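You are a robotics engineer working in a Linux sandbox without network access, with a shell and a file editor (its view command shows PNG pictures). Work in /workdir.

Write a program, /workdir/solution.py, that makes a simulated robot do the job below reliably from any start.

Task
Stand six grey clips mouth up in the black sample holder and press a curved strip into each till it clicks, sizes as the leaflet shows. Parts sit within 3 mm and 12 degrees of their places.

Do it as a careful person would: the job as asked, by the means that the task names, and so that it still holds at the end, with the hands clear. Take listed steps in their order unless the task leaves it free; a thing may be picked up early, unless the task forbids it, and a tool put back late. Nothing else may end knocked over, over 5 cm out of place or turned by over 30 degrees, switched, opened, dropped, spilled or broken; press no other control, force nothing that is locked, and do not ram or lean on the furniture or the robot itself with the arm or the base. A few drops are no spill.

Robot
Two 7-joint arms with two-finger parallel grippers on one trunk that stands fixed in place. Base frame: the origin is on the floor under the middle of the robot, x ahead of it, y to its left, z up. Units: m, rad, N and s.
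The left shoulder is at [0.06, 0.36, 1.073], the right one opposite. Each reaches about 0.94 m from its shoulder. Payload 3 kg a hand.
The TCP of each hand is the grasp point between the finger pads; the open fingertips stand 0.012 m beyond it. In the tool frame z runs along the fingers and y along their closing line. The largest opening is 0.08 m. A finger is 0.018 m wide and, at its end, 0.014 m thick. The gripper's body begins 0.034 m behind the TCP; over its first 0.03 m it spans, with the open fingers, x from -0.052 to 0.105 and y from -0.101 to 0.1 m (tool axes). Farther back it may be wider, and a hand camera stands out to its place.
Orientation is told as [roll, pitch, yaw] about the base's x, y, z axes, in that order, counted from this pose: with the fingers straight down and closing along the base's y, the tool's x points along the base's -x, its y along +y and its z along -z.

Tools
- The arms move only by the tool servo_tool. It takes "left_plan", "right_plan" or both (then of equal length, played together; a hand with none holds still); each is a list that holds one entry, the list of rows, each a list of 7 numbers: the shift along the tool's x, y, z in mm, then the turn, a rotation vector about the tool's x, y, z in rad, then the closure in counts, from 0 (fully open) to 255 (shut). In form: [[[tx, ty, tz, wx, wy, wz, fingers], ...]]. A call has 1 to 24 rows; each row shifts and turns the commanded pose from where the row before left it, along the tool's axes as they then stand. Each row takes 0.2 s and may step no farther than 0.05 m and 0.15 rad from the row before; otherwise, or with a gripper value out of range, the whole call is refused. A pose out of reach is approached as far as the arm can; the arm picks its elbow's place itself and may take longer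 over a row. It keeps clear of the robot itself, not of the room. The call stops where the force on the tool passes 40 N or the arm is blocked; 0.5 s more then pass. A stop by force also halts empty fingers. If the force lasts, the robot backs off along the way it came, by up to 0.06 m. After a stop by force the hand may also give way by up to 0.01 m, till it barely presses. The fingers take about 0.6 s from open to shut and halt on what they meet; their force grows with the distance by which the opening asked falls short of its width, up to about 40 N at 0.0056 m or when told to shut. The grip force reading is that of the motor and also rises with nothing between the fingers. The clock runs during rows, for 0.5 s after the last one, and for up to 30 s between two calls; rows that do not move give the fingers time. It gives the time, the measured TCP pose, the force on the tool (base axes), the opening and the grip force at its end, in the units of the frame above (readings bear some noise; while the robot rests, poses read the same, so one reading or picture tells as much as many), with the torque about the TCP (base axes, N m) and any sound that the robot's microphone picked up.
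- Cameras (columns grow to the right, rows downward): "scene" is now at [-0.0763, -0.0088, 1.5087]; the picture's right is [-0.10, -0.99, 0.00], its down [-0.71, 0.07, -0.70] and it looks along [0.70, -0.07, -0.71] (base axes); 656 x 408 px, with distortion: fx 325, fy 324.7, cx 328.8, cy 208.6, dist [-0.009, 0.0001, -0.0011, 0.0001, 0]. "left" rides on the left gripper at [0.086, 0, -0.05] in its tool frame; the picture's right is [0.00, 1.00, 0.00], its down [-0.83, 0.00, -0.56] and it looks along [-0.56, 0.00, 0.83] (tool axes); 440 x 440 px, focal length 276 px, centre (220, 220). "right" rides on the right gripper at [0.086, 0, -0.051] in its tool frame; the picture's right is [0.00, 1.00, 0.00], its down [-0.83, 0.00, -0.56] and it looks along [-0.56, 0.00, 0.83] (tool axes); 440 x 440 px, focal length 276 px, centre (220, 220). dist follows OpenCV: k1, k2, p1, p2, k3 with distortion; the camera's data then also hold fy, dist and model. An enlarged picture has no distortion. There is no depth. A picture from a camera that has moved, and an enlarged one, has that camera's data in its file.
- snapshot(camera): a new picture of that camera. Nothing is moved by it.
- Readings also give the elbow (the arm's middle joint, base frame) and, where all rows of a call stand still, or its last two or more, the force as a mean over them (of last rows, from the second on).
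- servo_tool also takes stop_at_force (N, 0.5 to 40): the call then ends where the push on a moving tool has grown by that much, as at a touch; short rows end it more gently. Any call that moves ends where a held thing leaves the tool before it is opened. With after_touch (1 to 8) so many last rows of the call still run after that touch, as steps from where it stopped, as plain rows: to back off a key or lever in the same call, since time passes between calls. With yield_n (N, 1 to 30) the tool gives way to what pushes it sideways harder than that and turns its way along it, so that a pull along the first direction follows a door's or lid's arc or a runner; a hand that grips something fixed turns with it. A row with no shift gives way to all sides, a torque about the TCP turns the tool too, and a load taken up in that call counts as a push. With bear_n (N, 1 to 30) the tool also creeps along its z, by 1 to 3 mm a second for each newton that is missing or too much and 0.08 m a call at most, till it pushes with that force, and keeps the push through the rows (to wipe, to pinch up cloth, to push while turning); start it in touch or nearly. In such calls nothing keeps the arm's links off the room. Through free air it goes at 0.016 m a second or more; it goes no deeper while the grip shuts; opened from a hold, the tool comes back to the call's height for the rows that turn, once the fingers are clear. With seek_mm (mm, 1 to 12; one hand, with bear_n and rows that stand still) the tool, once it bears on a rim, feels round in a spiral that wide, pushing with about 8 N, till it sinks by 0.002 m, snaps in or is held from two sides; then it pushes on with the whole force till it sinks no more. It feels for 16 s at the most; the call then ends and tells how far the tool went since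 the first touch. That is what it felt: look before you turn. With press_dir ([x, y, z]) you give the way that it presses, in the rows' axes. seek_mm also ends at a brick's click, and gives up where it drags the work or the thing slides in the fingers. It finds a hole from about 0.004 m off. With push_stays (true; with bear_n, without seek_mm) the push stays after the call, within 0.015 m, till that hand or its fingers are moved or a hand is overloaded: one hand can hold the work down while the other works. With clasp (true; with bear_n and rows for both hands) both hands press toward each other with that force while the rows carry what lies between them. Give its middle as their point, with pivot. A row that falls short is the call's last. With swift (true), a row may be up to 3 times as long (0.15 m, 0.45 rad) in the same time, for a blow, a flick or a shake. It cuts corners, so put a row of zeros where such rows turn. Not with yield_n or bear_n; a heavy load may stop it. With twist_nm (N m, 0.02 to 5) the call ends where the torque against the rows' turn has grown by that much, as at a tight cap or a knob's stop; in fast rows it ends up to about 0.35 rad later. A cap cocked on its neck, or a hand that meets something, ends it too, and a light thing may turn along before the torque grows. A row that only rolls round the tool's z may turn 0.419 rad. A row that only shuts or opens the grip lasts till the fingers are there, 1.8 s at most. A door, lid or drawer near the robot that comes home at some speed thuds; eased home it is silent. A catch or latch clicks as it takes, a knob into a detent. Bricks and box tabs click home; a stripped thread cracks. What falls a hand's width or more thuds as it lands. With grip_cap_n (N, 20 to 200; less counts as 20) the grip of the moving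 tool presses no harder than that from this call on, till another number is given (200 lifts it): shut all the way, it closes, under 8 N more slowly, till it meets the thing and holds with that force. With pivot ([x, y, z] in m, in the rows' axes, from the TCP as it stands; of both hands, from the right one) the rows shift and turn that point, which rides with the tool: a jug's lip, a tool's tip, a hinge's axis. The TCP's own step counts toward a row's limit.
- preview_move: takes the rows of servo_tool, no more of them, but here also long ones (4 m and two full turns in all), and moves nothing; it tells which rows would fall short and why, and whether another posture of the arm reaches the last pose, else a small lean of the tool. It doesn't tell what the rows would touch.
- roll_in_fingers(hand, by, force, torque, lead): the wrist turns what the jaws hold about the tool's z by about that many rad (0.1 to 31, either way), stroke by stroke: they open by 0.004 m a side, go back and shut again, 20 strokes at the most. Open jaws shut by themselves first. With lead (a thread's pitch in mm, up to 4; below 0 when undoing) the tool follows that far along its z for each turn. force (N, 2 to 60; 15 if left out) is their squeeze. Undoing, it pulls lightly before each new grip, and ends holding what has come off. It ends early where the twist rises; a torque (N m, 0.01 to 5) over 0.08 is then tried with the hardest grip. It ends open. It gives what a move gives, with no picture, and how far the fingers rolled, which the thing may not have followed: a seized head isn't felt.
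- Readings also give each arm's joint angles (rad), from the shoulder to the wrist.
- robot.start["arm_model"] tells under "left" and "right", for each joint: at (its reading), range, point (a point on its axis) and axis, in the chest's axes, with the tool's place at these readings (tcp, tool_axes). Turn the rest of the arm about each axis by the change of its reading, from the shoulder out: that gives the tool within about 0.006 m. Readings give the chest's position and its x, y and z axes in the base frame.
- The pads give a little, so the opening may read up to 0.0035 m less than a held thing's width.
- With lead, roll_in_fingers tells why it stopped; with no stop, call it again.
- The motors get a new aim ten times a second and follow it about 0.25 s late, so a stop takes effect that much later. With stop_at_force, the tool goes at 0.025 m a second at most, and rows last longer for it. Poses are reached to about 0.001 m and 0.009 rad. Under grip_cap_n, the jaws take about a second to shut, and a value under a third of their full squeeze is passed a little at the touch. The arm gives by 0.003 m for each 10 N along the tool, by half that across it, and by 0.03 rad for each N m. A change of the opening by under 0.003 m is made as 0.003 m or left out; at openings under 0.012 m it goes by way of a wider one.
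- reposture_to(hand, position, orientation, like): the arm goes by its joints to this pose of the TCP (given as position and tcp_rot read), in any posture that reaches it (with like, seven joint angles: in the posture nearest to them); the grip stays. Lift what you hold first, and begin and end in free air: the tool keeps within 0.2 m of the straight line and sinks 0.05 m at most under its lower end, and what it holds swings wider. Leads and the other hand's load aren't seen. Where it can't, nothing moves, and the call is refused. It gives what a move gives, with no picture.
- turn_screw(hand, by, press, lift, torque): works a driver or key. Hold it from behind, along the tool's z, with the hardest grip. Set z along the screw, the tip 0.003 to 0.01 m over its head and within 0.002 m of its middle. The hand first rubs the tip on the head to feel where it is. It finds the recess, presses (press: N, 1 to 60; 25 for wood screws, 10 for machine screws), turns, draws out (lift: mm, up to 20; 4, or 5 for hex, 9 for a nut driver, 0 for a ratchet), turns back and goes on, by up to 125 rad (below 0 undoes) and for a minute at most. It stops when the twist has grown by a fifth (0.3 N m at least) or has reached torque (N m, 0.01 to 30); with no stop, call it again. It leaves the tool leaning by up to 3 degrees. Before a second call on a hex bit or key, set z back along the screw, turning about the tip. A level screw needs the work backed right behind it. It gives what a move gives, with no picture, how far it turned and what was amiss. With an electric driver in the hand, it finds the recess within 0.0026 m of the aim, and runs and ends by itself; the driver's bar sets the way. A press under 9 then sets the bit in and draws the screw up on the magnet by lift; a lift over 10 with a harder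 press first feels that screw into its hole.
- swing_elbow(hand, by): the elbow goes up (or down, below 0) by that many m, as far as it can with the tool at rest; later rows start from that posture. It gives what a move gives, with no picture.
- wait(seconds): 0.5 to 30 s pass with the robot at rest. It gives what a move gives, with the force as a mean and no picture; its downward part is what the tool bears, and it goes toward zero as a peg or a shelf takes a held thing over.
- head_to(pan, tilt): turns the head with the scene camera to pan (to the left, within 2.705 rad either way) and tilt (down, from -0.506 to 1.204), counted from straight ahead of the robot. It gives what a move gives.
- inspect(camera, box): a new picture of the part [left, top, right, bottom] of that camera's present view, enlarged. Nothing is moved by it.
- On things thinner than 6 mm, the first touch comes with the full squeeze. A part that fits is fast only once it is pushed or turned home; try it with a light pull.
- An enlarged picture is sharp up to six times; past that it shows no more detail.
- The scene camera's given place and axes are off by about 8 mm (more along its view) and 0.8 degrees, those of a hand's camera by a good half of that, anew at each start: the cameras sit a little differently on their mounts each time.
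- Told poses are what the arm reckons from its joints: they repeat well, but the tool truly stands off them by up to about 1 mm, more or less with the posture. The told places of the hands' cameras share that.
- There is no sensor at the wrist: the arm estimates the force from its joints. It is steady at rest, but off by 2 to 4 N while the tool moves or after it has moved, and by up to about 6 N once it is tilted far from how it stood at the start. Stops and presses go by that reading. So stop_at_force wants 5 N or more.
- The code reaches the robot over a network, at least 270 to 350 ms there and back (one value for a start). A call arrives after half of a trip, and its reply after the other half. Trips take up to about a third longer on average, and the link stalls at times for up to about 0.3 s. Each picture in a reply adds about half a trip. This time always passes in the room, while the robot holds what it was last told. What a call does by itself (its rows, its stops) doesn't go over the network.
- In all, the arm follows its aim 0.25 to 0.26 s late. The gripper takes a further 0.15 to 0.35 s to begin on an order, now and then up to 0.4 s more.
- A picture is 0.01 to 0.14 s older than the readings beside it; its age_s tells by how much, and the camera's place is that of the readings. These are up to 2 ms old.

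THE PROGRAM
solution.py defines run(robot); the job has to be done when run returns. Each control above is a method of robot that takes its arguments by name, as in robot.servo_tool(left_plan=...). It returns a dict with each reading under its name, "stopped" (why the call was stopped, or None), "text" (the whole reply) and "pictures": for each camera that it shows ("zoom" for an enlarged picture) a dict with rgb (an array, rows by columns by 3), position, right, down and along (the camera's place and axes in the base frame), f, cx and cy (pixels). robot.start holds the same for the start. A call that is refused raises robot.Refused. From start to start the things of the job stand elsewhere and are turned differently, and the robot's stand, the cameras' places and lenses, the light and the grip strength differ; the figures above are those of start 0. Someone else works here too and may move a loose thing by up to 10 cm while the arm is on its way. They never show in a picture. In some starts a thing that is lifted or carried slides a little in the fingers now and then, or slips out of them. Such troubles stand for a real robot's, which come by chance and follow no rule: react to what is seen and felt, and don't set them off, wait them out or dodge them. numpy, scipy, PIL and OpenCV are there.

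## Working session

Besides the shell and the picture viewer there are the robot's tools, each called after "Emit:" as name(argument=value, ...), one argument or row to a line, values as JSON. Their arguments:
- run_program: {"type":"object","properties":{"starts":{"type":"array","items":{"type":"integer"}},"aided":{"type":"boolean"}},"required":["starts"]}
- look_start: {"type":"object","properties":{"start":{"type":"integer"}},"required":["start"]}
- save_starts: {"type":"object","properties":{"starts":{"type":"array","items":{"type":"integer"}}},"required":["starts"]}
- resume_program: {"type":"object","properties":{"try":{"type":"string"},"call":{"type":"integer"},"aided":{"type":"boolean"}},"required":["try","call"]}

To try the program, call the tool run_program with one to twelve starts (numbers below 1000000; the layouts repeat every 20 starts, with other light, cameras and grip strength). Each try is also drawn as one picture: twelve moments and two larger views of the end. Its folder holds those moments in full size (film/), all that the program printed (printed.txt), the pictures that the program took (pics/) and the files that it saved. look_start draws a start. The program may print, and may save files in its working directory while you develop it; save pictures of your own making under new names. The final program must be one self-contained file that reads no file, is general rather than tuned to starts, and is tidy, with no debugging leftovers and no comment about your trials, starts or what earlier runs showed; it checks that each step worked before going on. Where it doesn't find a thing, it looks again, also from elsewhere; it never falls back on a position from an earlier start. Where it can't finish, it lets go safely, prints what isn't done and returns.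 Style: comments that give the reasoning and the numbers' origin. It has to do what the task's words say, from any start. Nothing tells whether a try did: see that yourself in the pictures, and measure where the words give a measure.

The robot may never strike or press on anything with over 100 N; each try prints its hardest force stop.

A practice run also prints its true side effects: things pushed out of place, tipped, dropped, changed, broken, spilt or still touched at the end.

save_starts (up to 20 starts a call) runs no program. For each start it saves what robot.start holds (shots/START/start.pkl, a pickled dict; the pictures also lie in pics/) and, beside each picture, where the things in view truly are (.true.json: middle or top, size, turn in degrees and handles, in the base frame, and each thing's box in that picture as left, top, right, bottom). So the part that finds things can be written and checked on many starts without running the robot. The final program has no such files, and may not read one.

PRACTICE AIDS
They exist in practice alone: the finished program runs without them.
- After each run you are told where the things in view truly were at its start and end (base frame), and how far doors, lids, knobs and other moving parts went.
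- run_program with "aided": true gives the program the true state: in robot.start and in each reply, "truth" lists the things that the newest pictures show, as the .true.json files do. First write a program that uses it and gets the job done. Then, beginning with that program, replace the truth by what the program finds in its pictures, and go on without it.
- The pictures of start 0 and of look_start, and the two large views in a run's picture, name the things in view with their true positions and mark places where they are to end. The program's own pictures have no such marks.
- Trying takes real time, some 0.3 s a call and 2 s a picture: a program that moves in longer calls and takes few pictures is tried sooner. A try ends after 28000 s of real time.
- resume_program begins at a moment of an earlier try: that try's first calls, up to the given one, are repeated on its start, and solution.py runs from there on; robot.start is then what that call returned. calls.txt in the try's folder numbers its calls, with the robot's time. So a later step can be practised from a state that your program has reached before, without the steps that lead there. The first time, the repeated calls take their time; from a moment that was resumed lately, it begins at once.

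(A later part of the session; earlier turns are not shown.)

```bash
cd /workdir; cat src/c_vision.py src/d_arm.py
```

```text
# ---------------------------------------------------------------------------
# Pictures, and fitting shapes to their edges
# ---------------------------------------------------------------------------

GAMMA = 2.6  # undoing this tone curve puts a blurred edge's steepest point on the true edge

Match = collections.namedtuple('Match', 'evidence support shape frame')


class Picture:
    """A picture and its camera's frame. blockers is the solid that may stand in its view."""

    def __init__(self, shot, mount=np.zeros(6), blockers=NOTHING):
        axes = Rotation.from_matrix(np.column_stack([shot['right'], shot['down'], shot['along']]))
        self.told = pose(1000 * np.array(shot['position']), axes.as_matrix())
        self.frame = nudged(self.told, mount)
        self.focal, self.centre = shot['f'], np.array([shot['cx'], shot['cy']]) - 0.5
        self.rgb = np.asarray(shot['rgb'], np.float32)
        self.blockers, self.maps = blockers, {}

    @property
    def eye(self):
        return self.frame[:3, 3]

    def project(self, points, frame=None):
        local = apply(inverse(self.frame if frame is None else frame), points)
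        return self.centre + self.focal * local[..., :2] / np.maximum(local[..., 2:], 1.0)

    def rays(self, pixels):
        flat = (np.asarray(pixels, float) - self.centre) / self.focal
        return np.concatenate([flat, np.ones_like(flat[..., :1])], -1) @ self.frame[:3, :3].T

    def on_plane(self, pixels, height):
        """Where the pixels' rays meet the level plane at this height."""
        rays = self.rays(pixels)
        return self.eye + rays * (height - self.eye[2]) / rays[..., 2:]

    def contains(self, pixels, margin):
        return ((pixels >= margin) & (pixels < np.array(self.rgb.shape[1::-1]) - margin)).all(-1)

    def sample(self, pixels):
        pixels = pixels.astype(np.float32)
        return cv2.remap(self.rgb, pixels[..., 0], pixels[..., 1], cv2.INTER_CUBIC,
                         borderMode=cv2.BORDER_REPLICATE)

    def covered_by(self, solid):
        mask = np.zeros(self.rgb.shape[:2], np.uint8)
        for pixels in np.round(self.project(corners(solid))).astype(np.int32):
            cv2.fillConvexPoly(mask, cv2.convexHull(pixels), 1)
        return mask > 0

    def outline(self, shape, frame):
        """The shape's visible edge points (in its own frame), their pixels and the edges' normals there."""
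        points, tangents = shape.edges(apply(inverse(frame), self.eye))
        world = apply(frame, points)
        pixels = self.project(world)
        seen = self.contains(pixels, 4) & in_sight(world, self.eye, self.blockers)
        along = unit(self.project(apply(frame, points + 0.1 * tangents)) - pixels)
        return points[seen], pixels[seen], np.c_[-along[:, 1], along[:, 0]][seen]

    def find_edges(self, pixels, normals, reach):
        """The offset along each normal to the likeliest edge within reach, and its slope in grey levels a pixel."""
        if not len(pixels):
            return np.zeros(0), np.zeros(0)
        offsets = np.arange(-np.ceil(reach) - 2.5, np.ceil(reach) + 2.6, 0.5)
        line = pixels[:, None] + offsets[:, None] * normals[:, None]
        sideways = np.c_[-normals[:, 1], normals[:, 0]][:, None]
        profile = np.maximum(sum(self.sample(line + k * sideways) for k in (-1.5, -0.5, 0.5, 1.5)) / 4, 1)
        slope = np.linalg.norm(profile[:, 2:] - profile[:, :-2], axis=2) / np.sqrt(3)
        offsets, rows = offsets[1:-1], np.arange(len(pixels))[:, None]
        peak = (slope >= np.roll(slope, 1, 1)) & (slope >= np.roll(slope, -1, 1)) & (abs(offsets) <= reach)
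        merit = peak * np.sqrt(slope) * np.exp(-(offsets / reach) ** 2)
        best = np.clip(np.argmax(merit, 1), 3, len(offsets) - 4)[:, None]
        # The edge's exact place is the centroid of the slope's crest in linear light.
        light = (profile / 255) ** GAMMA
        crest = (light[:, 2:] - light[:, :-2])[rows, best + np.arange(-3, 4)]
        crest = (crest * crest[:, 3:4] / (light[rows, best + 1] + 0.01)).sum(2)
        crest = np.maximum(crest - 0.4 * crest.max(1, keepdims=True), 0) + 1e-12
        found = (crest * offsets[best + np.arange(-3, 4)]).sum(1) / crest.sum(1)
        return found, (slope * peak)[rows, best][:, 0]


def near_sight_line(solid, point, camera, radius):
    """Those boxes of the solid that can hide anything within radius of the point."""
    along = np.linspace(point, camera[:3, 3], 40)
    return solid[(abs(box_coordinates(along, grown(solid, radius + 5))) < 1).all(0).any(1)]


def blobs(mask):
    """The pixels (column, row) of each connected patch of the mask, largest first."""
    count, labels = cv2.connectedComponents(mask.astype(np.uint8))
    order = np.argsort(-np.bincount(labels.ravel(), minlength=count)[1:])[:40] + 1
    return [np.argwhere(labels == label)[:, ::-1] for label in order]


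def opened(mask, size):
    """The mask without what is thinner than size pixels."""
    disc = cv2.getStructuringElement(cv2.MORPH_ELLIPSE, (size, size))
    return cv2.morphologyEx(mask.astype(np.uint8), cv2.MORPH_OPEN, disc) > 0


def fit(shape, frame, pictures, spread, reaches=(6, 4, 2.5, 2), guess=None):
    """Move the shape from guess onto the pictures' edges, tied to frame by the spread (mm, degrees)."""
    change = np.zeros(6) if guess is None else difference(frame, guess)
    for reach in reaches:
        matches = []
        for picture in pictures:
            points, pixels, normals = picture.outline(shape, nudged(frame, change))
            offsets, slopes = picture.find_edges(pixels, normals, reach)
            good = slopes > 2.5  # above the grain
            matches.append((picture, points[good], (pixels + offsets[:, None] * normals)[good], normals[good]))
        if sum(len(match[1]) for match in matches) < 12:
            break

        def residuals(values):
            place = nudged(frame, values)
            return np.concatenate([((picture.project(apply(place, points)) - found) * normals).sum(1)
                                   for picture, points, found, normals in matches])

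        change = robust_solve(residuals, change, spread, 0.5, rounds=2)
    return nudged(frame, change)


def edge_hits(shape, frame, pictures):
    """For each of the shape's visible edge points, how surely (0 to 1) the pictures show it within a pixel."""
    hits = []
    for picture in pictures:
        _, pixels, normals = picture.outline(shape, frame)
        offsets, slopes = picture.find_edges(pixels, normals, 2)
        hits.append(np.clip(slopes / 3 - 0.5, 0, 1) * (abs(offsets) < 1))
    return np.concatenate(hits)


def support(hits):
    """The share of hits: about 0.85 on a true edge and 0.25 by chance."""
    return hits.sum() / max(len(hits), 20)


def evidence(hits):
    """Hits less misses, which ranks shapes that show more or fewer edges; 0.55 lies between truth and chance."""
    return (hits - 0.55).sum()


def edge_maps(picture, shrink):
    """Edge strength across each of eight directions, levelled so that faint edges count too."""
    if shrink not in picture.maps:
        small = cv2.GaussianBlur(cv2.resize(picture.rgb, None, fx=1 / shrink, fy=1 / shrink,
                                            interpolation=cv2.INTER_AREA), (0, 0), 0.6)
        dx, dy = (cv2.Sobel(small, -1, *order, scale=1 / 8) for order in ((1, 0), (0, 1)))
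        across = np.array([np.sqrt(((dx * np.cos(angle) + dy * np.sin(angle)) ** 2).mean(2))
                           for angle in np.arange(8) * np.pi / 8], np.float32)
        along = np.roll(across, 4, axis=0)
        picture.maps[shrink] = (across ** 2 - along ** 2) / (across ** 2 + along ** 2 + 3.0 ** 2)
    return picture.maps[shrink]


def search(shape, frames, pictures, radius, shrink=2):
    """Slide each frame's outline over the pictures by up to radius mm. Gives the moved frames, best first.

    A frame goes where the pictures' lines of sight meet. With one picture it keeps its height.
    """
    middles = np.array([apply(frame, shape.middle) for frame in frames])
    scores, pulls = np.zeros(len(frames)), np.zeros((len(frames), 3))
    stiffness = np.tile(0.01 * np.outer(UP, UP), (len(frames), 1, 1))
    for picture in pictures:
        span = int(radius * picture.focal / np.linalg.norm(middles[0] - picture.eye) / shrink) + 1
        maps = np.pad(edge_maps(picture, shrink), ((0, 0), (span, span + 1), (span, span + 1)))
        windows = np.lib.stride_tricks.sliding_window_view(maps, (2 * span + 1,) * 2, axis=(1, 2))
        for index, (frame, middle) in enumerate(zip(frames, middles)):
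            _, pixels, normals = picture.outline(shape, frame)
            column, row = np.round((pixels + 0.5) / shrink - 0.5).astype(int).T
            direction = np.round(np.arctan2(normals[:, 1], normals[:, 0]) * 8 / np.pi).astype(int) % 8
            matches = windows[direction, row, column].sum(0) / np.sqrt(max(len(pixels), 20))
            shift = (np.array(np.unravel_index(np.argmax(matches), matches.shape))[::-1] - span) * shrink
            ray = unit(picture.rays(picture.project(middle) + shift))
            across = np.eye(3) - np.outer(ray, ray)
            scores[index] += matches.max()
            stiffness[index] += across
            pulls[index] += across @ (picture.eye - middle)
    moves = np.linalg.solve(stiffness, pulls[..., None])[..., 0]
    return [pose(moves[index]) @ frames[index] for index in np.argsort(-scores)]


def locate(shape, frames, pictures, radius, spread, tries=1, shrink=2):
    """Search from these frames and fit the best few. Gives the best one's support and frame."""
    fits = [fit(shape, frame, pictures, spread) for frame in search(shape, frames, pictures, radius, shrink)[:tries]]
    return max(((support(edge_hits(shape, frame, pictures)), frame) for frame in fits), key=lambda found: found[0])


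def tied(picture, shape, frame, radius=3):
    """A copy of the picture, its camera shifted so that it shows the shape at this frame."""
    seen = fit(shape, search(shape, [frame], [picture], radius)[0], [picture], [2, 2, 2, 0.01, 0.01, 0.01], (5, 3, 2))
    view = copy.copy(picture)
    view.frame = pose((frame - seen)[:3, 3]) @ picture.frame
    return view


def slid(frame, point, eye, rise):
    """The frame moved along the line of sight to a point, so that it rises by this much and looks the same."""
    return pose((point - eye) * rise / (point - eye)[2]) @ frame


def recognise(shape, frames, pictures, radius, slack, tries=1):
    """Like locate, for pictures from several stances, which the arm's error sets a mm or two apart.

    So each picture is tied to the shape, and only the turn (by about slack degrees) has to suit them all.
    Gives a Match for each try, at the mean of the places that the pictures tell.
    """
    ways = unit(np.array([way for way in itertools.product((0, -1, 1), repeat=3) if np.count_nonzero(way) != 2]))
    matches = []
    for frame in search(shape, frames, pictures, radius, shrink=3)[:tries]:
        for step in (0.9, 0.6, 0.4):  # fitting only catches a turn of under 5 degrees, so climb there first
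            nearby = [turned(frame, shape.middle, step * slack * way) for way in ways]
            frame = search(shape, nearby, pictures, 3, shrink=3)[0]
        for reaches in ((8, 6, 4), (4, 2.5, 2)):
            views = [tied(picture, shape, frame) for picture in pictures]
            frame = fit(shape, frame, views, [1, 1, 1, slack, slack, slack], reaches)
        hits = edge_hits(shape, frame, views)
        shift = np.mean([picture.eye - view.eye for picture, view in zip(pictures, views)], axis=0)
        matches.append(Match(evidence(hits), support(hits), shape, pose(shift) @ frame))
    return matches


# ---------------------------------------------------------------------------
# The arm
# ---------------------------------------------------------------------------

FINGERS_DOWN = np.diag([-1.0, 1.0, -1.0])
FULL_OPENING = 80.0
MIDDLE_YAW = 60.0  # the wrist turns about half a turn to either side of this

# The hand in tool axes, from the robot's data and from side views; 1.5 mm more covers its tilt error.
HAND_BODY = grown(np.vstack([
    boxes((-22, 22, -102, 102, -50, -34), (-32, 32, -104, 104, -110, -50),  # gripper
          (-54, -22, -18, 18, -85, -45), (22, 100, -15, 15, -100, -65),     # connector and camera stalk
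          (-55, 55, -55, 55, -135, -110), (-90, 90, -90, 90, -300, -135)),  # wrist
    placed(pose([93, 0, -60.5], turn(y=-34)), boxes((-13, 13, -21, 21, -13, 13)))]), 1.5)


def finger_solid(opening):
    """Each finger as its chamfered tip, its pad and the two steps of its shank."""
    pieces = [(6, 0, 14.5, 9, 12), (9, 0, 14.5, -5, 9), (10, 8, 20.5, -12, -5), (11, 8, 26, -34, -12)]
    return boxes(*[(-half, half, side * (opening / 2 + inner), side * (opening / 2 + outer), top, bottom)
                   for half, inner, outer, top, bottom in pieces for side in (-1, 1)])


def hand_solid(opening):
    return np.vstack([finger_solid(opening), HAND_BODY])


def pad_shape(opening):
    """The lines where the black pads meet the white fingers, and the fingertips' outline."""
    lines = np.array([((9, 9.55, -4), (9, 9.55, 9)), ((-7, 8.35, -5), (7, 8.35, -5)), ((9, 14.4, 0), (9, 14.4, 9)),
                      ((9, 1.5, 10.3), (9, 13, 10.3)), ((-8.3, 1, -5), (-8.3, 7.5, -5))]) + [0, opening / 2, 0]
    return Shape(*along_lines([*lines, *lines * [1, -1, 1]], 0.5))


def tool_frame(stance):
    """The tool at a stance (x, y, z, yaw, pitch, roll). At yaw 0 its camera is nearest the robot; pitch lifts it."""
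    yaw, pitch, roll = stance[3:]
    return pose(stance[:3], turn(z=yaw) @ turn(x=roll, y=pitch) @ FINGERS_DOWN)


def stance_of(frame, near_yaw=MIDDLE_YAW):
    rotation = frame[:3, :3] @ FINGERS_DOWN
    yaw = heading([rotation[0, 0] + rotation[1, 1], rotation[1, 0] - rotation[0, 1]])
    roll, pitch, _ = Rotation.from_matrix(turn(z=-yaw) @ rotation).as_rotvec(degrees=True)
    return np.r_[frame[:3, 3], near_yaw + wrapped(yaw - near_yaw), pitch, roll]


def subdivided(stances, step, swing):
    """The way through these stances in steps of at most step mm and swing degrees."""
    way = [stances[0]]
    for start, end in itertools.pairwise(stances):
        count = max(np.linalg.norm((end - start)[:3]) / step, np.linalg.norm((end - start)[3:]) / swing, 1)
        way.extend(np.linspace(start, end, int(np.ceil(count)) + 1)[1:])
    return way


class Arm:
    """Moves one hand in base coordinates and takes its camera's pictures."""

    def __init__(self, robot, side):
        self.robot, self.side = robot, side
        self._read(robot.start)
        self.aim = stance_of(self.tool)  # rows add to the commanded pose, so it is kept beside the measured one
        self.closure = 0.0
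        picture = Picture(robot.start['pictures'][side])
        self.camera, self.focal = inverse(self.tool) @ picture.told, picture.focal
        self.mount = np.zeros(6)  # how the camera truly sits, from its told place

    def _read(self, reply):
        self.reply = reply
        self.tool = pose(1000 * np.array(reply[self.side + '_position']),
                         Rotation.from_euler('xyz', reply[self.side + '_tcp_rot']).as_matrix() @ FINGERS_DOWN)
        self.opening = 1000 * reply[self.side + '_width']
        self.force = np.array(reply[self.side + '_ft_force'])
        self.heard_snap = 'snap' in str(reply.get('heard'))

    def _plan(self, way):
        steps = [difference(*pair) for pair in itertools.pairwise(map(tool_frame, way))]
        return {self.side + '_plan': [[[*step[:3].tolist(), *np.radians(step[3:]).tolist(), self.closure]
                                       for step in steps]]}

    @property
    def stance(self):
        return stance_of(self.tool, self.aim[3])

    @property
    def fingers(self):
        return placed(self.tool, finger_solid(self.opening))

    def reaches(self, stances):
        way = subdivided([self.aim, *stances], 1000, 120)
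        return 'every row is in reach' in self.robot.preview_move(**self._plan(way))['text']

    def follow(self, stances, step=35.0, **options):
        """Go straight through the stances. Gives the reason if the arm was stopped."""
        way = subdivided([self.aim, *stances], step, 7.5)
        for first in range(0, len(way) - 1, 24):
            leg = way[first:first + 25]
            self._read(self.robot.servo_tool(**self._plan(leg), **options))
            self.aim = leg[-1]
            if self.reply['stopped']:
                self.aim = stance_of(self.tool, leg[len(leg) // 2][3])
                if "on the row's line" in self.reply['stopped']:
                    line = unit(leg[-1][:3] - leg[0][:3])
                    self.aim = np.r_[leg[0][:3] + line * (line @ (self.aim - leg[0])[:3]), leg[-1][3:]]
                return self.reply['stopped']
        return None

    def arrives(self, *stances, step=35.0):
        """Go through free air. Tells whether the tool got there; falling short resets the commanded pose."""
        for way in (stances, stances[-1:]):
            if stopped := self.follow(way, step):
                raise Setback(f'the {self.side} arm was stopped: {stopped}')
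            if abs(self.stance - self.aim).max() < 2.5:
                return True
            self.aim = self.stance
        return False

    def go(self, *stances, step=35.0):
        if not self.arrives(*stances, step=step):
            raise Setback(f'the {self.side} arm does not get to its place')

    def swing_elbow(self, rise):
        self._read(self.robot.swing_elbow(hand=self.side, by=rise / 1000))
        self.aim = self.stance

    def shift(self, offset, step=35.0, **options):
        return self.follow([self.aim + np.r_[offset, 0, 0, 0]], step, **options)

    def seek(self, force, width):
        """Bear down and feel round in a spiral till the load sinks; then push on with this force."""
        self.follow([self.aim] * 2, bear_n=force, seek_mm=width, press_dir=(-self.tool[2, :3]).tolist())
        self.aim = self.stance

    def set_opening(self, opening):
        self.closure = float(255 * (1 - opening / FULL_OPENING))
        self.follow([self.aim], grip_cap_n=40)

    def enlarge(self, box, blockers=NOTHING):
        shot = self.robot.inspect(camera=self.side, box=[int(side) for side in box])['pictures']['zoom']
        return Picture(shot, self.mount, np.vstack([self.fingers, blockers]))

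    def close_up(self, point, radius, blockers=NOTHING):
        """An enlarged picture of what lies within radius of the point; 74 pixels is the sharp limit of six times."""
        camera = nudged(self.tool @ self.camera, self.mount)
        local = apply(inverse(camera), point)
        half = np.clip(round(self.focal * radius / local[2]), 37, 220)
        middle = np.clip(np.round(220 + self.focal * local[:2] / local[2]), half, 440 - half)
        return self.enlarge([*(middle - half), *(middle + half)], near_sight_line(blockers, point, camera, radius))

    def aimed_at(self, point, distance, yaw, pitch):
        """The stance that has the point in the middle of the picture."""
        camera = tool_frame([0, 0, 0, yaw, pitch, 0]) @ self.camera
        return np.r_[point - apply(camera, [0, 0, distance]), yaw, pitch, 0]

    def calibrate_camera(self):
        """The told camera place is millimetres off. The hand's own fingertips show where it truly sits."""
        for opening in (50, 36, 64):
            self.set_opening(opening)
            picture = self.close_up(apply(self.tool, [0, 0, 3]), opening / 2 + 34)
            picture.blockers = NOTHING
            guesses = [raised(self.tool, height) for height in np.arange(-18, 19, 1.5)]
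            quality, seen = locate(pad_shape(self.opening), guesses, [picture], 18, [3, 3, 3, 0.3, 0.01, 0.3], 4)
            if quality > 0.75:
                self.mount = difference(picture.told, self.tool @ inverse(seen) @ picture.frame)
                return
        raise Setback('the hand camera does not see the fingertips')
```

```bash
cd /workdir; cat src/e_bench.py src/f_worker.py
```

```text
# ---------------------------------------------------------------------------
# The bench: where the mat, the holder and the racks are
# ---------------------------------------------------------------------------

USUAL_TABLE_HEIGHT = 750.0  # only to aim the first look; the holder's size then gives the true height
MAT_BORDER = 45.0           # from the blue mat to the table's edge
STRIP_SEAT = 1.0            # height of a strip's end in its clip after the click
LEVEL = [3, 3, 3, 0.02, 0.02, 2]


class Part:
    """A clip or a strip and where it is."""

    def __init__(self, shape, frame, slot=None):
        self.shape, self.frame = shape, frame
        self.slot = slot    # the frame in the rack that a strip comes from
        self.socket = None  # where it has been fitted

    @property
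    def middle(self):
        return apply(self.frame, self.shape.middle)

    @property
    def solid(self):
        return placed(self.frame, self.shape.hull)

    @property
    def bottom(self):
        return corners(self.solid)[..., 2].min()

    @property
    def rest(self):
        """The nearest of its shape's rests."""
        return max(self.shape.rests, key=lambda rest: self.frame[2, :3] @ rest[1])


class Bench:
    """The fixed things, and the loose parts that are known. limits are the table's corners in the holder's frame."""

    def __init__(self, holder, clip_rack, strip_rack, limits):
        self.holder, self.strip_rack, self.limits = holder, strip_rack, limits
        self.parts = []
        self.height, self.yaw = holder[2, 3] - HOLDER_HEIGHT, heading(holder[:3, 0])
        self.fixtures = np.vstack([placed(holder, HOLDER.hull), placed(clip_rack, CLIP_RACK.hull),
                                   placed(strip_rack, STRIP_RACK.hull)])
        (front, right), (back, left), top = *limits, -HOLDER_HEIGHT
        # The leaflet leans back by 30 degrees. The table on the left bears flat things; the one on the right
        # is higher and crowded, so it counts as a wall. The top lies 1 mm low to let the pads work close to it.
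        leaflet = placed(pose([back - 3, 0, top], turn(y=30)), boxes((0, 100, -900, 900, 0, 400)))
        self.room = placed(holder, np.vstack([leaflet, boxes(
            (front, back + 300, right, left, top - 60, top - 1),
            (front - 250, back, left + 5, left + 40, top - 60, top - 1),
            (front - 250, back, left + 40, left + 600, top - 60, top + 12),
            (front - 250, back, right - 300, right - 35, top - 60, top + 300))]))

    def things(self, without=()):
        return np.vstack([self.fixtures, *[part.solid for part in self.parts if part not in without]])

    def obstacles(self, without=()):
        return np.vstack([self.room, self.things(without)])

    def spot(self, x, y):
        """The point on the table at these coordinates of the holder."""
        return apply(self.holder, [x, y, -HOLDER_HEIGHT])

    def covers(self, points, margin):
        local = apply(inverse(self.holder), points)[..., :2]
        return ((local > self.limits[0] + margin) & (local < self.limits[1] - margin)).all(-1)

    def socket(self, index):
        return self.holder @ pose([0, ROW[index], 0])

    def goal(self, shape, index):
        """Where the leaflet wants a part: the clip's slots face the labels and the strip bends away from them."""
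        return self.socket(index) @ (pose(rotation=turn(z=-90)) if shape is CLIP else pose(STRIP_SEAT * UP))

    def fitted(self, index, clip):
        """The clip, or else the strip, that has been fitted at this socket."""
        return next((part for part in self.parts if part.socket == index and (part.shape is CLIP) == clip), None)

    def loose(self, shape):
        return [part for part in self.parts if part.shape is shape and part.socket is None]


def blue(picture):
    hsv = cv2.cvtColor(picture.rgb.astype(np.uint8), cv2.COLOR_RGB2HSV)
    return opened(cv2.inRange(hsv, (85, 70, 50), (110, 255, 255)), 3)


def mat_pixels(picture):
    return next(iter(blobs(blue(picture))), np.zeros((0, 2), int))


def mat_middle(picture):
    """The middle of the blue mat (470 by 275 mm, perhaps half hidden), or None."""
    points = picture.on_plane(mat_pixels(picture), USUAL_TABLE_HEIGHT)
    if len(points) > 300:
        low, high = np.percentile(points, (1, 99), axis=0)
        if 200 < np.linalg.norm(high - low) < 700:
            return (low + high) / 2
    return None


def bars(picture, mask, height):
    """Frames on the mask's patches that are as long and narrow as the holder, x pointing away from the robot."""
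    for pixels in blobs(mask)[:6]:
        points = picture.on_plane(pixels, height)
        _, axes = np.linalg.eigh(np.cov(points[:, :2].T) if len(points) > 200 else np.eye(2))
        low, high = np.percentile(points[:, :2] @ axes, (1, 99), axis=0)
        if 170 < (high - low)[1] < 280 and (high - low)[0] < 75:
            away = axes[:, 0] * np.sign(axes[0, 0])
            yield pose([*axes @ (low + high) / 2, height], turn(z=heading(away)))


def locate_bar(shape, frame, picture, rises=(0,)):
    """Fit the holder or a rack, moving it along the line of sight to try other heights."""
    guesses = [slid(frame, frame[:3, 3], picture.eye, rise) @ pose(rotation=turn(z=yaw))
               for rise in rises for yaw in range(-3, 4)]
    spread = [3, 3, 3 if len(rises) > 1 else 0.01, *LEVEL[3:]]
    return locate(shape, guesses, [picture], 15, spread, tries=3, shrink=1)


def refine_holder(arm, overview, holder):
    """Fit the holder from close by, and tilt the camera about the fingertips till the far view agrees."""
    far_tool, pictures = arm.tool, []
    for y, yaw in ((65, 0), (-65, 30)):
        point = apply(holder, [0, y, 0])
        arm.go(arm.aimed_at(point, 190, heading(holder[:3, 0]) + yaw, 15))
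        pictures.append(arm.close_up(point, 75))
    close = holder
    for _ in range(3):
        quality, close = locate(HOLDER, [close], pictures, 12, LEVEL)
        holder = fit(HOLDER, holder, [overview], LEVEL)
        axis = np.cross(*[unit(frame[:3, 3] - far_tool[:3, 3]) for frame in (holder, close)])
        tilt = far_tool @ pose(rotation=turn(*np.degrees(axis) @ far_tool[:3, :3])) @ inverse(far_tool)
        arm.mount, holder = difference(overview.told, tilt @ overview.frame), tilt @ holder
        for picture in (overview, *pictures):
            picture.frame = nudged(picture.told, arm.mount)
    if quality < 0.55:
        raise Setback('the holder is not recognised from close by')
    return pose(close[:3, 3], turn(z=heading(close[:3, 0])))


def read_bench(arm):
    """Make out the bench from a hand that looks down on the whole mat."""
    picture = arm.enlarge((0, 0, 440, 440))
    mat = mat_pixels(picture)
    if len(mat) < 5000:
        raise Setback('the mat is not in view')
    on_mat = cv2.fillConvexPoly(np.zeros(picture.rgb.shape[:2], np.uint8), cv2.convexHull(mat), 1) > 0
    # Against the mat, the holder's green reads 0.3 and the racks' red reads 2.
    relative = picture.rgb / np.median(picture.rgb[mat[:, 1], mat[:, 0]], axis=0)
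    found = [locate_bar(HOLDER, frame, picture, range(-48, 49, 8))
             for frame in bars(picture, on_mat & (relative[..., 1] < 0.5), USUAL_TABLE_HEIGHT)]
    if not found:
        raise Setback('the black holder is not found')
    holder = refine_holder(arm, picture, max(found, key=lambda result: result[0])[1])
    table = holder[2, 3] - HOLDER_HEIGHT
    racks = sorted(bars(picture, on_mat & (relative[..., 0] > 1.45), table + RACK_HEIGHT),
                   key=lambda frame: (inverse(holder) @ frame)[0, 3])
    if len(racks) != 2:
        raise Setback('the two racks are not found')
    racks = [locate_bar(shape, frame, picture)[1] for shape, frame in zip((CLIP_RACK, STRIP_RACK), racks)]
    local = apply(inverse(holder), picture.on_plane(np.argwhere(on_mat & blue(picture))[:, ::-1], table))[:, :2]
    limits = np.percentile(local, (0.3, 99.7), axis=0) + [[-MAT_BORDER], [MAT_BORDER]]
    limits[1, 0] = np.percentile(local[abs(local[:, 1]) < 100, 0], 99.7)  # the leaflet stands on the mat
    return Bench(holder, *racks, limits)


def find_bench(robot, arm):
    """Find the mat with the head, then the rest with the hand; look from elsewhere if that fails."""
    trouble = 'the blue mat is not found'
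    for attempt, pan in enumerate((None, 0.0, -0.6, 0.6, -0.3)):
        if pan is not None:
            robot.head_to(pan=pan, tilt=0.8)
        middle = mat_middle(Picture(robot.snapshot(camera='scene')['pictures']['scene']))
        if middle is None:
            continue
        try:
            # From 430 mm the whole mat is in view; aiming 40 mm behind its middle keeps the fingers out of it.
            arm.go(arm.aimed_at(middle + [40, 0, 0], 430 + 15 * attempt, 0, 10 + 3 * attempt))
            arm.calibrate_camera()
            return read_bench(arm)
        except Setback as setback:
            trouble = str(setback)
            arm.go(np.r_[arm.aim[:2], max(arm.aim[2], middle[2] + 280), 0, 0, 0])
    raise Setback(trouble)


# ---------------------------------------------------------------------------
# Moving about the bench, picking and placing
# ---------------------------------------------------------------------------

PLAY = 8.0        # how much wider than a part the fingers open
HOVER = 35.0      # height over a grip from which the part is looked at once more
TRAVEL_GAP = 8.0  # room kept on long moves
TOUCH = 6.0       # N; the force estimate wanders by up to 4 N
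SEEK_PUSH = 10.0  # N that take a part down its socket once the opening is found

# How the hand holds a part: the pinch, and the tool's frame in the part's frame.
Grip = collections.namedtuple('Grip', 'pinch tool')


def at_height(stance, height):
    return np.r_[stance[:2], height, stance[3:]]


def gripping_solid(pinch):
    return np.vstack([finger_solid(pinch.width), hand_solid(pinch.width + PLAY)])


class Worker:
    """The working arm, with what it holds and the bench that it must keep clear of."""

    def __init__(self, arm, bench):
        self.arm, self.bench = arm, bench
        self.part = self.grip = None

    @property
    def held_frame(self):
        return self.arm.tool @ inverse(self.grip.tool)

    def note_held(self, frame):
        """Take this as the held part's true frame."""
        self.part.frame, self.grip = frame, Grip(self.grip.pinch, inverse(frame) @ self.arm.tool)

    def gap(self, stances):
        """The least room along a way, for the hand and its load."""
        load = placed(inverse(self.grip.tool), self.part.shape.hull) if self.part else NOTHING
        solid, obstacles = np.vstack([hand_solid(self.arm.opening), load]), self.bench.obstacles([self.part])
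        return min(clearance(placed(tool_frame(stance), solid), obstacles) for stance in subdivided(stances, 12, 5))

    def route(self, goal):
        """The legs of a way: straight if that is free; else up, across and down, if need be turning amid the bench."""
        start = self.arm.aim
        if self.gap([start, goal]) >= TRAVEL_GAP:
            return [[goal]]
        hub = self.bench.spot(*self.bench.limits.mean(0) - [50, 0])[:2]
        for rise, detour in sorted(itertools.product(range(0, 220, 15), (0, 60)), key=sum):
            ends = [at_height(stance, max(start[2], goal[2]) + rise) for stance in (start, goal)]
            across = [ends[0], *[np.r_[hub, end[2:]] for end in ends if detour], ends[1]]
            if self.gap(across) >= TRAVEL_GAP and self.gap([ends[1], goal]) > 0.5:
                return [[ends[0], *across], [goal]]  # the repeated stance is a pause that keeps the corner sharp
        return None

    def get_to(self, goal):
        """Go to the goal if there is a way. Tells whether there is.

        Leaning the hand in the arm's own plane can run the wrist into its stop, which the preview doesn't foresee.
        With the hand upright the elbow can be swung aside, and then the wrist rolls round the stop.
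        """
        arm = self.arm
        for _ in range(3):
            legs = self.route(goal)
            if legs is None or not arm.reaches(sum(legs, [])):
                return False
            if all(arm.arrives(*leg) for leg in legs):
                self.check_load()
                return True
            self.straighten(elbow_rise=-150)
        return False

    def straighten(self, elbow_rise):
        """Lift the hand clear of everything, set it upright, and swing the elbow."""
        over = at_height(self.arm.aim, max(self.arm.aim[2], self.bench.height + 110))
        self.arm.arrives(over, over, np.r_[over[:4], 0, 0])
        self.arm.swing_elbow(elbow_rise)

    def travel(self, goal):
        if not self.get_to(goal):
            raise Setback('there is no free way for the hand')

    def view(self, point, yaw):
        """Go where the hand camera sees the point from this side. Tells whether there is such a place."""
        stances = [self.arm.aimed_at(point, distance, self.bench.yaw + yaw, pitch)
                   for distance, pitch in ((160, -8), (190, 0), (230, 12))]
        return any(self.gap([stance]) >= TRAVEL_GAP and self.get_to(stance) for stance in stances)

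    def holds(self, pinch):
        """The pads give, so a grip reads about 0.8 mm under the part's width, and up to 3.5 mm on a point."""
        return max(pinch.width - 3.5, pinch.width / 2 - 0.5) < self.arm.opening < pinch.width + 1.2

    def check_load(self):
        if self.part and not self.holds(self.grip.pinch):
            raise Setback(f'the {self.part.shape.name} has slipped')

    def lower(self, depth, step=2.0):
        """Go down till something is touched. Gives how far the hand went."""
        start = self.arm.tool[2, 3]
        self.arm.shift(-depth * UP, step, stop_at_force=TOUCH)
        return start - self.arm.tool[2, 3]

    def align(self, tool, point, tolerance):
        """Bring a point (in tool axes) to where it lies at this tool frame.

        The arm lands on a grid of about 1 mm, a quarter mm short on the side that it came from. So small errors
        are mended by coming back from the other side, and larger ones by whole steps.
        """
        for _ in range(3):
            error = apply(tool, point) - apply(self.arm.tool, point)
            if (abs(error) < tolerance).all():
                return
            self.arm.shift(np.round(error))

    def pick(self, part, grip):
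        """Look at the part once more from just above it, grip it and lift it."""
        arm = self.arm
        self.travel(stance_of(raised(part.frame @ grip.tool, HOVER)))
        arm.set_opening(grip.pinch.width + PLAY)
        picture = arm.close_up(part.middle, part.shape.radius + 6, self.bench.things([part]))
        spread = np.r_[np.full(3, 2.0), 0.1 + 3 * abs(part.frame[2, :3])]  # it may have slid or turned, not tilted
        quality, frame = locate(part.shape, [part.frame], [picture], 5, spread)
        middle = apply(frame, part.shape.middle)
        frame = slid(frame, middle, picture.eye, part.middle[2] - middle[2])
        tool = frame @ grip.tool
        if quality < 0.55:
            raise Setback(f'the {part.shape.name} is no longer where it was')
        part.frame, stance = frame, stance_of(tool, arm.aim[3])
        above = max(corners(part.solid)[..., 2].max() - stance[2], 0) + 16
        arm.go(at_height(stance, stance[2] + above), step=12)
        self.align(raised(tool, above), np.zeros(3), 0.7)
        if self.lower(depth := arm.tool[2, 3] - stance[2], step=4) < depth - 2:
            raise Setback(f'the fingers have met something beside the {part.shape.name}')
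        arm.set_opening(0)
        # Closing centres and squares the part; the hand's other errors stay in the grip.
        self.part = part
        self.grip = Grip(grip.pinch, nudged(grip.tool, difference(tool, arm.tool) * [1, 0, 1, 0, 1, 0]))
        if arm.shift(12 * UP, step=4, stop_at_force=15):
            raise Setback(f'the {part.shape.name} does not come up')
        self.check_load()

    def release(self, lift=30.0):
        """Take the load off the hand, open it and lift it."""
        self.arm.follow([at_height(self.arm.aim, self.arm.tool[2, 3])])
        self.arm.set_opening(self.grip.pinch.width + PLAY)
        self.part = self.grip = None
        self.arm.shift(lift * UP, step=10)

    def put(self, place):
        """Set the held part down by touch."""
        part, tool = self.part, place @ self.grip.tool
        self.travel(stance_of(raised(tool, 12)))
        self.lower(20)
        if place is part.slot and self.arm.tool[2, 3] > tool[2, 3] + 3:
            self.arm.seek(SEEK_PUSH, 4)
        self.check_load()
        part.frame = place
        self.release()
        self.straighten(elbow_rise=400)  # the posture from which most can be reached
```

```bash
cd /workdir; cat src/g_survey.py src/h_plan.py
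```

```text
# ---------------------------------------------------------------------------
# Finding the parts
# ---------------------------------------------------------------------------

RACK_LEAN = 3.0  # degrees that a strip leans in its slot, the way it bends


def grey_patches(bench, pictures):
    """Points where the pictures show the parts' bluish grey, the largest patches first.

    In log(green / red) the parts lie about 0.05 above the holder and racks, the mat 0.45 above, its border
    0.45 below. Thin seams between those colours are too narrow to count. The holder's flanks mirror the mat
    in the parts' tint, but are darker than its top.
    """
    holder, top = placed(bench.holder, HOLDER.solid), placed(bench.holder, boxes((-23, 17, -114, 114, -0.1, 0)))
    logs = [np.log(cv2.GaussianBlur(picture.rgb, (0, 0), 1.5) + 4) for picture in pictures]
    colours = [np.dstack([log[..., 0], log[..., 1] - log[..., 0]]) for log in logs]
    black = np.median(np.vstack([colour[picture.covered_by(top)] for colour, picture in zip(colours, pictures)]), 0)
    patches = []
    for picture, colour in zip(pictures, colours):
        light, tint = (colour - black).transpose(2, 0, 1)
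        points = picture.on_plane(np.indices(tint.shape)[::-1].transpose(1, 2, 0), bench.height + 5)
        pixel_size = np.linalg.norm(points[len(points) // 2, -1] - points[len(points) // 2, 0]) / tint.shape[1]
        least = np.where(picture.covered_by(grown(bench.fixtures, 1.5)), 0.022, -0.2)
        flank = picture.covered_by(grown(holder, 1.5)) & ~picture.covered_by(top) & (light < 0.1)
        known = np.vstack([grown(part.solid, 2.5) for part in bench.parts] + [grown(picture.blockers, 2)])
        mask = (tint > least) & (tint < 0.3) & bench.covers(points, 8) & ~flank & ~picture.covered_by(known)
        for blob in blobs(opened(mask, 2 * int(1.3 / pixel_size) + 1)):
            if (area := len(blob) * pixel_size ** 2) > 14:
                patches.append((area, points[blob[:, 1], blob[:, 0]].mean(0)))
    return [point for _, point in sorted(patches, key=lambda patch: -patch[0])]


def settled(bench, part):
    """Take the fit's noise out of a part's tilt and height: it rests on the table or on the holder."""
    up = part.frame[:3, :3] @ part.rest[1]
    if up[2] > np.cos(np.radians(4)):
        part.frame = turned(part.frame, part.shape.middle, np.degrees(np.cross(up, UP)) @ part.frame[:3, :3])
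    for height in (bench.height, bench.height + HOLDER_HEIGHT):
        if abs(part.bottom - height) < 2.5:
            part.frame = raised(part.frame, height - part.bottom)
    return part


def match_parts(bench, shapes, pictures, spot, leaning):
    """Try the shapes at the spot in steps of 15 degrees, on their rests or leaning in any way; then flip the best.

    Gives the matches that show enough of a part and that neither sink into the table nor float over the sockets.
    """
    heights, angles = np.linspace(-1, 1, 180), np.arange(180) * np.pi * (3 - np.sqrt(5))  # an even net on a ball
    net = np.c_[np.sqrt(1 - heights ** 2)[:, None] * np.c_[np.cos(angles), np.sin(angles)], heights]
    matches = []
    for shape in shapes:
        poses = [resting(shape, up, np.zeros(3)) for up in (net if leaning else [up for _, up in shape.rests])]
        guesses = [pose(spot, turn(z=yaw)) @ each for yaw in range(0, 360, 15) for each in poses]
        found = recognise(shape, guesses, pictures, 11 + 0.4 * shape.radius, slack=8, tries=16 if leaning else 8)
        best = max(found, key=lambda match: match.evidence).frame
        guesses = [best @ pose(shape.middle, flip) @ pose(-shape.middle) for flip in shape.flips]
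        matches += found + recognise(shape, guesses, pictures, 0.4 * shape.radius, slack=8, tries=len(guesses))
    return [match for match in matches if match.evidence > 45 and match.support > 0.65
            and -3 < Part(match.shape, match.frame).bottom - bench.height < 25]


def examine(worker, point, shapes):
    """Look at a point from more and more sides till one part in one pose clearly fits best. Gives it, or None."""
    bench, pictures, part = worker.bench, [], None
    on_fixture = inside(point[None], grown(bench.fixtures, 6))[0]
    spot = np.r_[point[:2], bench.height + HOLDER_HEIGHT * on_fixture]
    reach = max(shape.radius for shape in shapes)
    for yaw in (0, 70, -50, 130, 35):
        if not worker.view(spot + 5 * UP, yaw):
            continue
        pictures.append(worker.arm.close_up(spot + 5 * UP, 1.3 * reach + 12, bench.things()))
        if len(pictures) < 2:
            continue
        matches = match_parts(bench, shapes, pictures, spot, leaning=False)
        if not any(match.support > 0.76 for match in matches):
            matches += match_parts(bench, shapes, pictures, spot, leaning=True)
        if not matches:
            if len(pictures) > 2:
                return None
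            continue
        best = max(matches, key=lambda match: match.evidence)
        part = settled(bench, Part(best.shape, best.frame))
        spot = np.r_[part.middle[:2], part.bottom]
        if best.support > 0.79 and all(match.evidence < best.evidence - 30 for match in matches
                                       if match.shape is not best.shape or angle_between(match.frame, best.frame) > 30):
            break
    return part


def read_rack(worker):
    """Tell the size of the strip in each slot of the rack, from the front and from half left."""
    bench = worker.bench
    slots = [bench.strip_rack @ pose([0, y, 0], turn(y=RACK_LEAN)) for y in ROW]
    slots = [slot for slot in slots if all(np.linalg.norm((part.frame - slot)[:3, 3]) > 8 for part in bench.parts)]
    views = []
    for yaw in (0, -35):
        worker.travel(worker.arm.aimed_at(apply(bench.strip_rack, [15, 0, 25]), 260, bench.yaw + yaw, 0))
        views.append([worker.arm.close_up(apply(slot, [14, 0, 24]), 38, bench.fixtures) for slot in slots])
    for slot, pictures in zip(slots, zip(*views)):
        best = max((match for shape in STRIPS for match in recognise(shape, [slot], pictures, 5, slack=2)),
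                   key=lambda match: match.evidence)
        if best.support > 0.7:
            bench.parts.append(Part(best.shape, slot, slot))


def missing(bench, shapes):
    """Those of the shapes of which not all parts are known."""
    counts = collections.Counter(part.shape for part in bench.parts)
    return [shape for shape in shapes if counts[shape] < (6 if shape is CLIP else 2)]


def survey(worker):
    """Find the parts that are not yet known, looking from up to three places."""
    bench, arm = worker.bench, worker.arm
    (front, right), (back, left) = bench.limits
    if missing(bench, STRIPS):
        read_rack(worker)
    for side, yaw in ((0, 0), (50, -25), (-50, 25)):
        if not missing(bench, SHAPES):
            return
        middle = bench.spot((front + back) / 2 + 40, (left + right) / 2 + side)
        if not worker.get_to(arm.aimed_at(middle, 410, bench.yaw + yaw, 15)):
            continue
        tiles = [arm.close_up(bench.spot(x, y), 95)
                 for x in (front + 70, back - 70) for y in np.linspace(right + 75, left - 75, 4)]
        points = grey_patches(bench, tiles)
        for kind in ([CLIP], STRIPS):
            duds = []
            for point in points:
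                known = np.vstack([NOTHING, *[part.solid for part in bench.parts]])
                if not missing(bench, kind) or len(duds) == 3:
                    break
                if inside(point[None], grown(known, 9))[0] or any(np.linalg.norm(point - dud) < 9 for dud in duds):
                    continue
                part = examine(worker, point, missing(bench, kind))
                if part and all(np.linalg.norm(part.middle - other.middle) > 4 for other in bench.parts):
                    bench.parts.append(part)
                else:
                    duds.append(point)
# ---------------------------------------------------------------------------
# Choosing grips and places
# ---------------------------------------------------------------------------

# A part is tipped by a quarter turn about the closing line: gripped with the camera 44 degrees up, it is
# set down with the camera 46 degrees down. The camera then hangs below the fingertips, beyond the table's edge.
TIPPING_PITCH = -46
MOST_LEAN = 48  # degrees from the vertical at which the hand's connector meets the table
PAD_CORNERS = np.array([(-9, 0, 9), (-6, 0, 12), (6, 0, 12), (9, 0, 9)])
PAD_SHIFTS = np.array([(x, 0, z) for x in np.arange(-12, 12.1, 1.0) for z in np.arange(-12, 12.1, 0.75)])


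def grips_for(part, up, pinch, side, pitch, anchor=None, free_foot=0.8):
    """(cost, grip) for the pads' possible places on the part, if the tool is to have this pitch once up points up."""
    across = side * pinch.line
    rotation = np.column_stack([np.cross(across, up), across, up]) @ turn(y=pitch) @ FINGERS_DOWN
    rises = part.frame[2, :3] @ rotation
    if abs(across @ up) > 0.1 or abs(rises[1]) > 0.4 or -rises[2] < np.cos(np.radians(MOST_LEAN)):
        return []
    origins = (pinch.touch.mean(0) if anchor is None else anchor) + (PAD_SHIFTS - [0, 0, 6]) @ rotation.T
    x, _, z = ((pinch.touch - origins[:, None]) @ rotation).transpose(2, 0, 1)
    on_pad = (abs(x) < 9) & (z > -5) & (z < 12) & (abs(x) + z < 18)
    contact = on_pad.sum(1) * (on_pad & (z < 10)).any(1)  # the pads' last 2 mm alone are too little
    pads, body = origins[:, None] + PAD_CORNERS @ rotation.T, corners(part.shape.hull)
    bare_now, bare_then = ((pads @ way).min(1) - (body @ way).min() for way in (part.frame[2, :3], up))
    costs = 0.3 * np.linalg.norm(PAD_SHIFTS, axis=1) + 200 / np.maximum(contact, 1) + 0.08 * abs(pitch)
    return [(costs[index], Grip(pinch, pose(origins[index], rotation)))
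            for index in np.nonzero((contact >= 12) & (bare_now >= 1) & (bare_then >= free_foot))[0]]


def fitting_grips(part):
    """Grips with which the part can go straight to its goal, the camera facing it as the leaflet does."""
    shape = part.shape
    return [option for pitch in (0, -8, 8, -16, 16, -24, 24)
            for option in grips_for(part, UP, shape.pinches[0], 1, pitch, shape.grip_point, shape.free_foot)]


def tipping_grips(part):
    """(side up, grips) for each rest that is one tip nearer to the goal."""
    return [(up, [option for pinch in part.shape.pinches for side in (1, -1)
                  for option in grips_for(part, up, pinch, side, TIPPING_PITCH)])
            for tips, up in part.shape.rests if tips == part.rest[0] - 1]


def carrying_grips(part):
    return [option for pinch in part.shape.pinches for side in (1, -1) for pitch in (0, -15, 15, 30)
            for option in grips_for(part, part.rest[1], pinch, side, pitch)]


def room_for(frame, grip, obstacles, slack):
    """The least gap (up to 2.5 mm) round the hand that grips a part at this frame, landing slack mm to any side."""
    hand = placed(frame @ grip.tool, gripping_solid(grip.pinch))
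    shifts = slack * np.array([(1, 0, 0), (-1, 0, 0), (0, 1, 0), (0, -1, 0)])[:4 if slack else 1]
    return clearance(np.vstack([placed(pose(shift), hand) for shift in shifts]), obstacles, 2.5)


class Planner:
    """Finds the next move of a part: to its goal, onto another side, or to where there is room for either."""

    def __init__(self, arm, bench):
        self.arm, self.bench = arm, bench

    def reaches(self, *tools):
        stances = [stance_of(tool) for tool in tools]
        over = self.bench.height + 130
        return self.arm.reaches([waypoint for stance in stances
                                 for waypoint in (at_height(stance, over), stance, at_height(stance, over))])

    def free_grips(self, part, options, slack, goal=None):
        """The grips that have room at the part and at its goal and that the arm reaches, cheapest first."""
        obstacles, unreachable = self.bench.obstacles([part]), []
        queue = [(cost, index, False) for index, (cost, _) in enumerate(options)]
        heapq.heapify(queue)
        while queue:
            cost, index, judged = heapq.heappop(queue)
            grip = options[index][1]
            frames = [part.frame] if goal is None else [part.frame, goal]
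            if not judged:
                gap = min(room_for(frame, grip, obstacles, slack * (frame is part.frame)) for frame in frames)
                if gap > 0.8:
                    heapq.heappush(queue, (cost + 3 * (2.5 - gap), index, True))
            elif not any(np.allclose(grip.tool[:3, :3], rotation) for rotation in unreachable):
                unreachable.append(grip.tool[:3, :3])  # one grip of each direction is enough
                if self.reaches(*[frame @ grip.tool for frame in frames]):
                    yield grip

    def place_for(self, part, grip, up):
        """A free place to rest the part with this side up, from which its next move has room too."""
        bench, shape = self.bench, part.shape
        obstacles, things = bench.obstacles([part]), bench.things([part])
        model = Part(shape, resting(shape, up, np.zeros(3)))
        onward = fitting_grips(model) or [option for _, options in tipping_grips(model) for option in options]
        if not onward:
            return None
        onward = min(onward, key=lambda option: option[0])[1]
        yaws = [stance_of(model.frame @ each.tool)[3] for each in (grip, onward)]
        low, high = bench.limits + [[40], [-40]]
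        options = []
        for x, y, yaw in itertools.product(*map(np.arange, low, high, (25, 25)), range(-90, 181, 30)):
            spot, angle = bench.spot(x, y), bench.yaw + yaw - yaws[0]
            swing = abs(yaw) + abs(wrapped(yaws[1] + angle))
            options.append((np.linalg.norm(spot - part.middle) + 1.5 * swing, x, y, angle))
        refusals = []
        for _, x, y, angle in sorted(options):
            place = pose(bench.spot(x, y), turn(z=angle)) @ model.frame
            if (clearance(placed(place, shape.hull), things, 13) < 12
                    or any(room_for(place, each, obstacles, slack=4) < 1.5 for each in (grip, onward))
                    or any(old == angle and np.hypot(x - old_x, y - old_y) < 70 for old_x, old_y, old in refusals)):
                continue
            if self.reaches(place @ grip.tool, place @ onward.tool):
                return place
            refusals.append((x, y, angle))
        return None

    def next_move(self, part, goal, slack):
        """(grip, place), where the place may be the goal; or None. slack is extra room round the fingers."""
        for grip in self.free_grips(part, fitting_grips(part), slack, goal):
            return grip, goal
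        for up, options in [*tipping_grips(part), (part.rest[1], carrying_grips(part))]:
            for grip in itertools.islice(self.free_grips(part, options, slack), 4):
                if (place := self.place_for(part, grip, up)) is not None:
                    return grip, place
        return None
```

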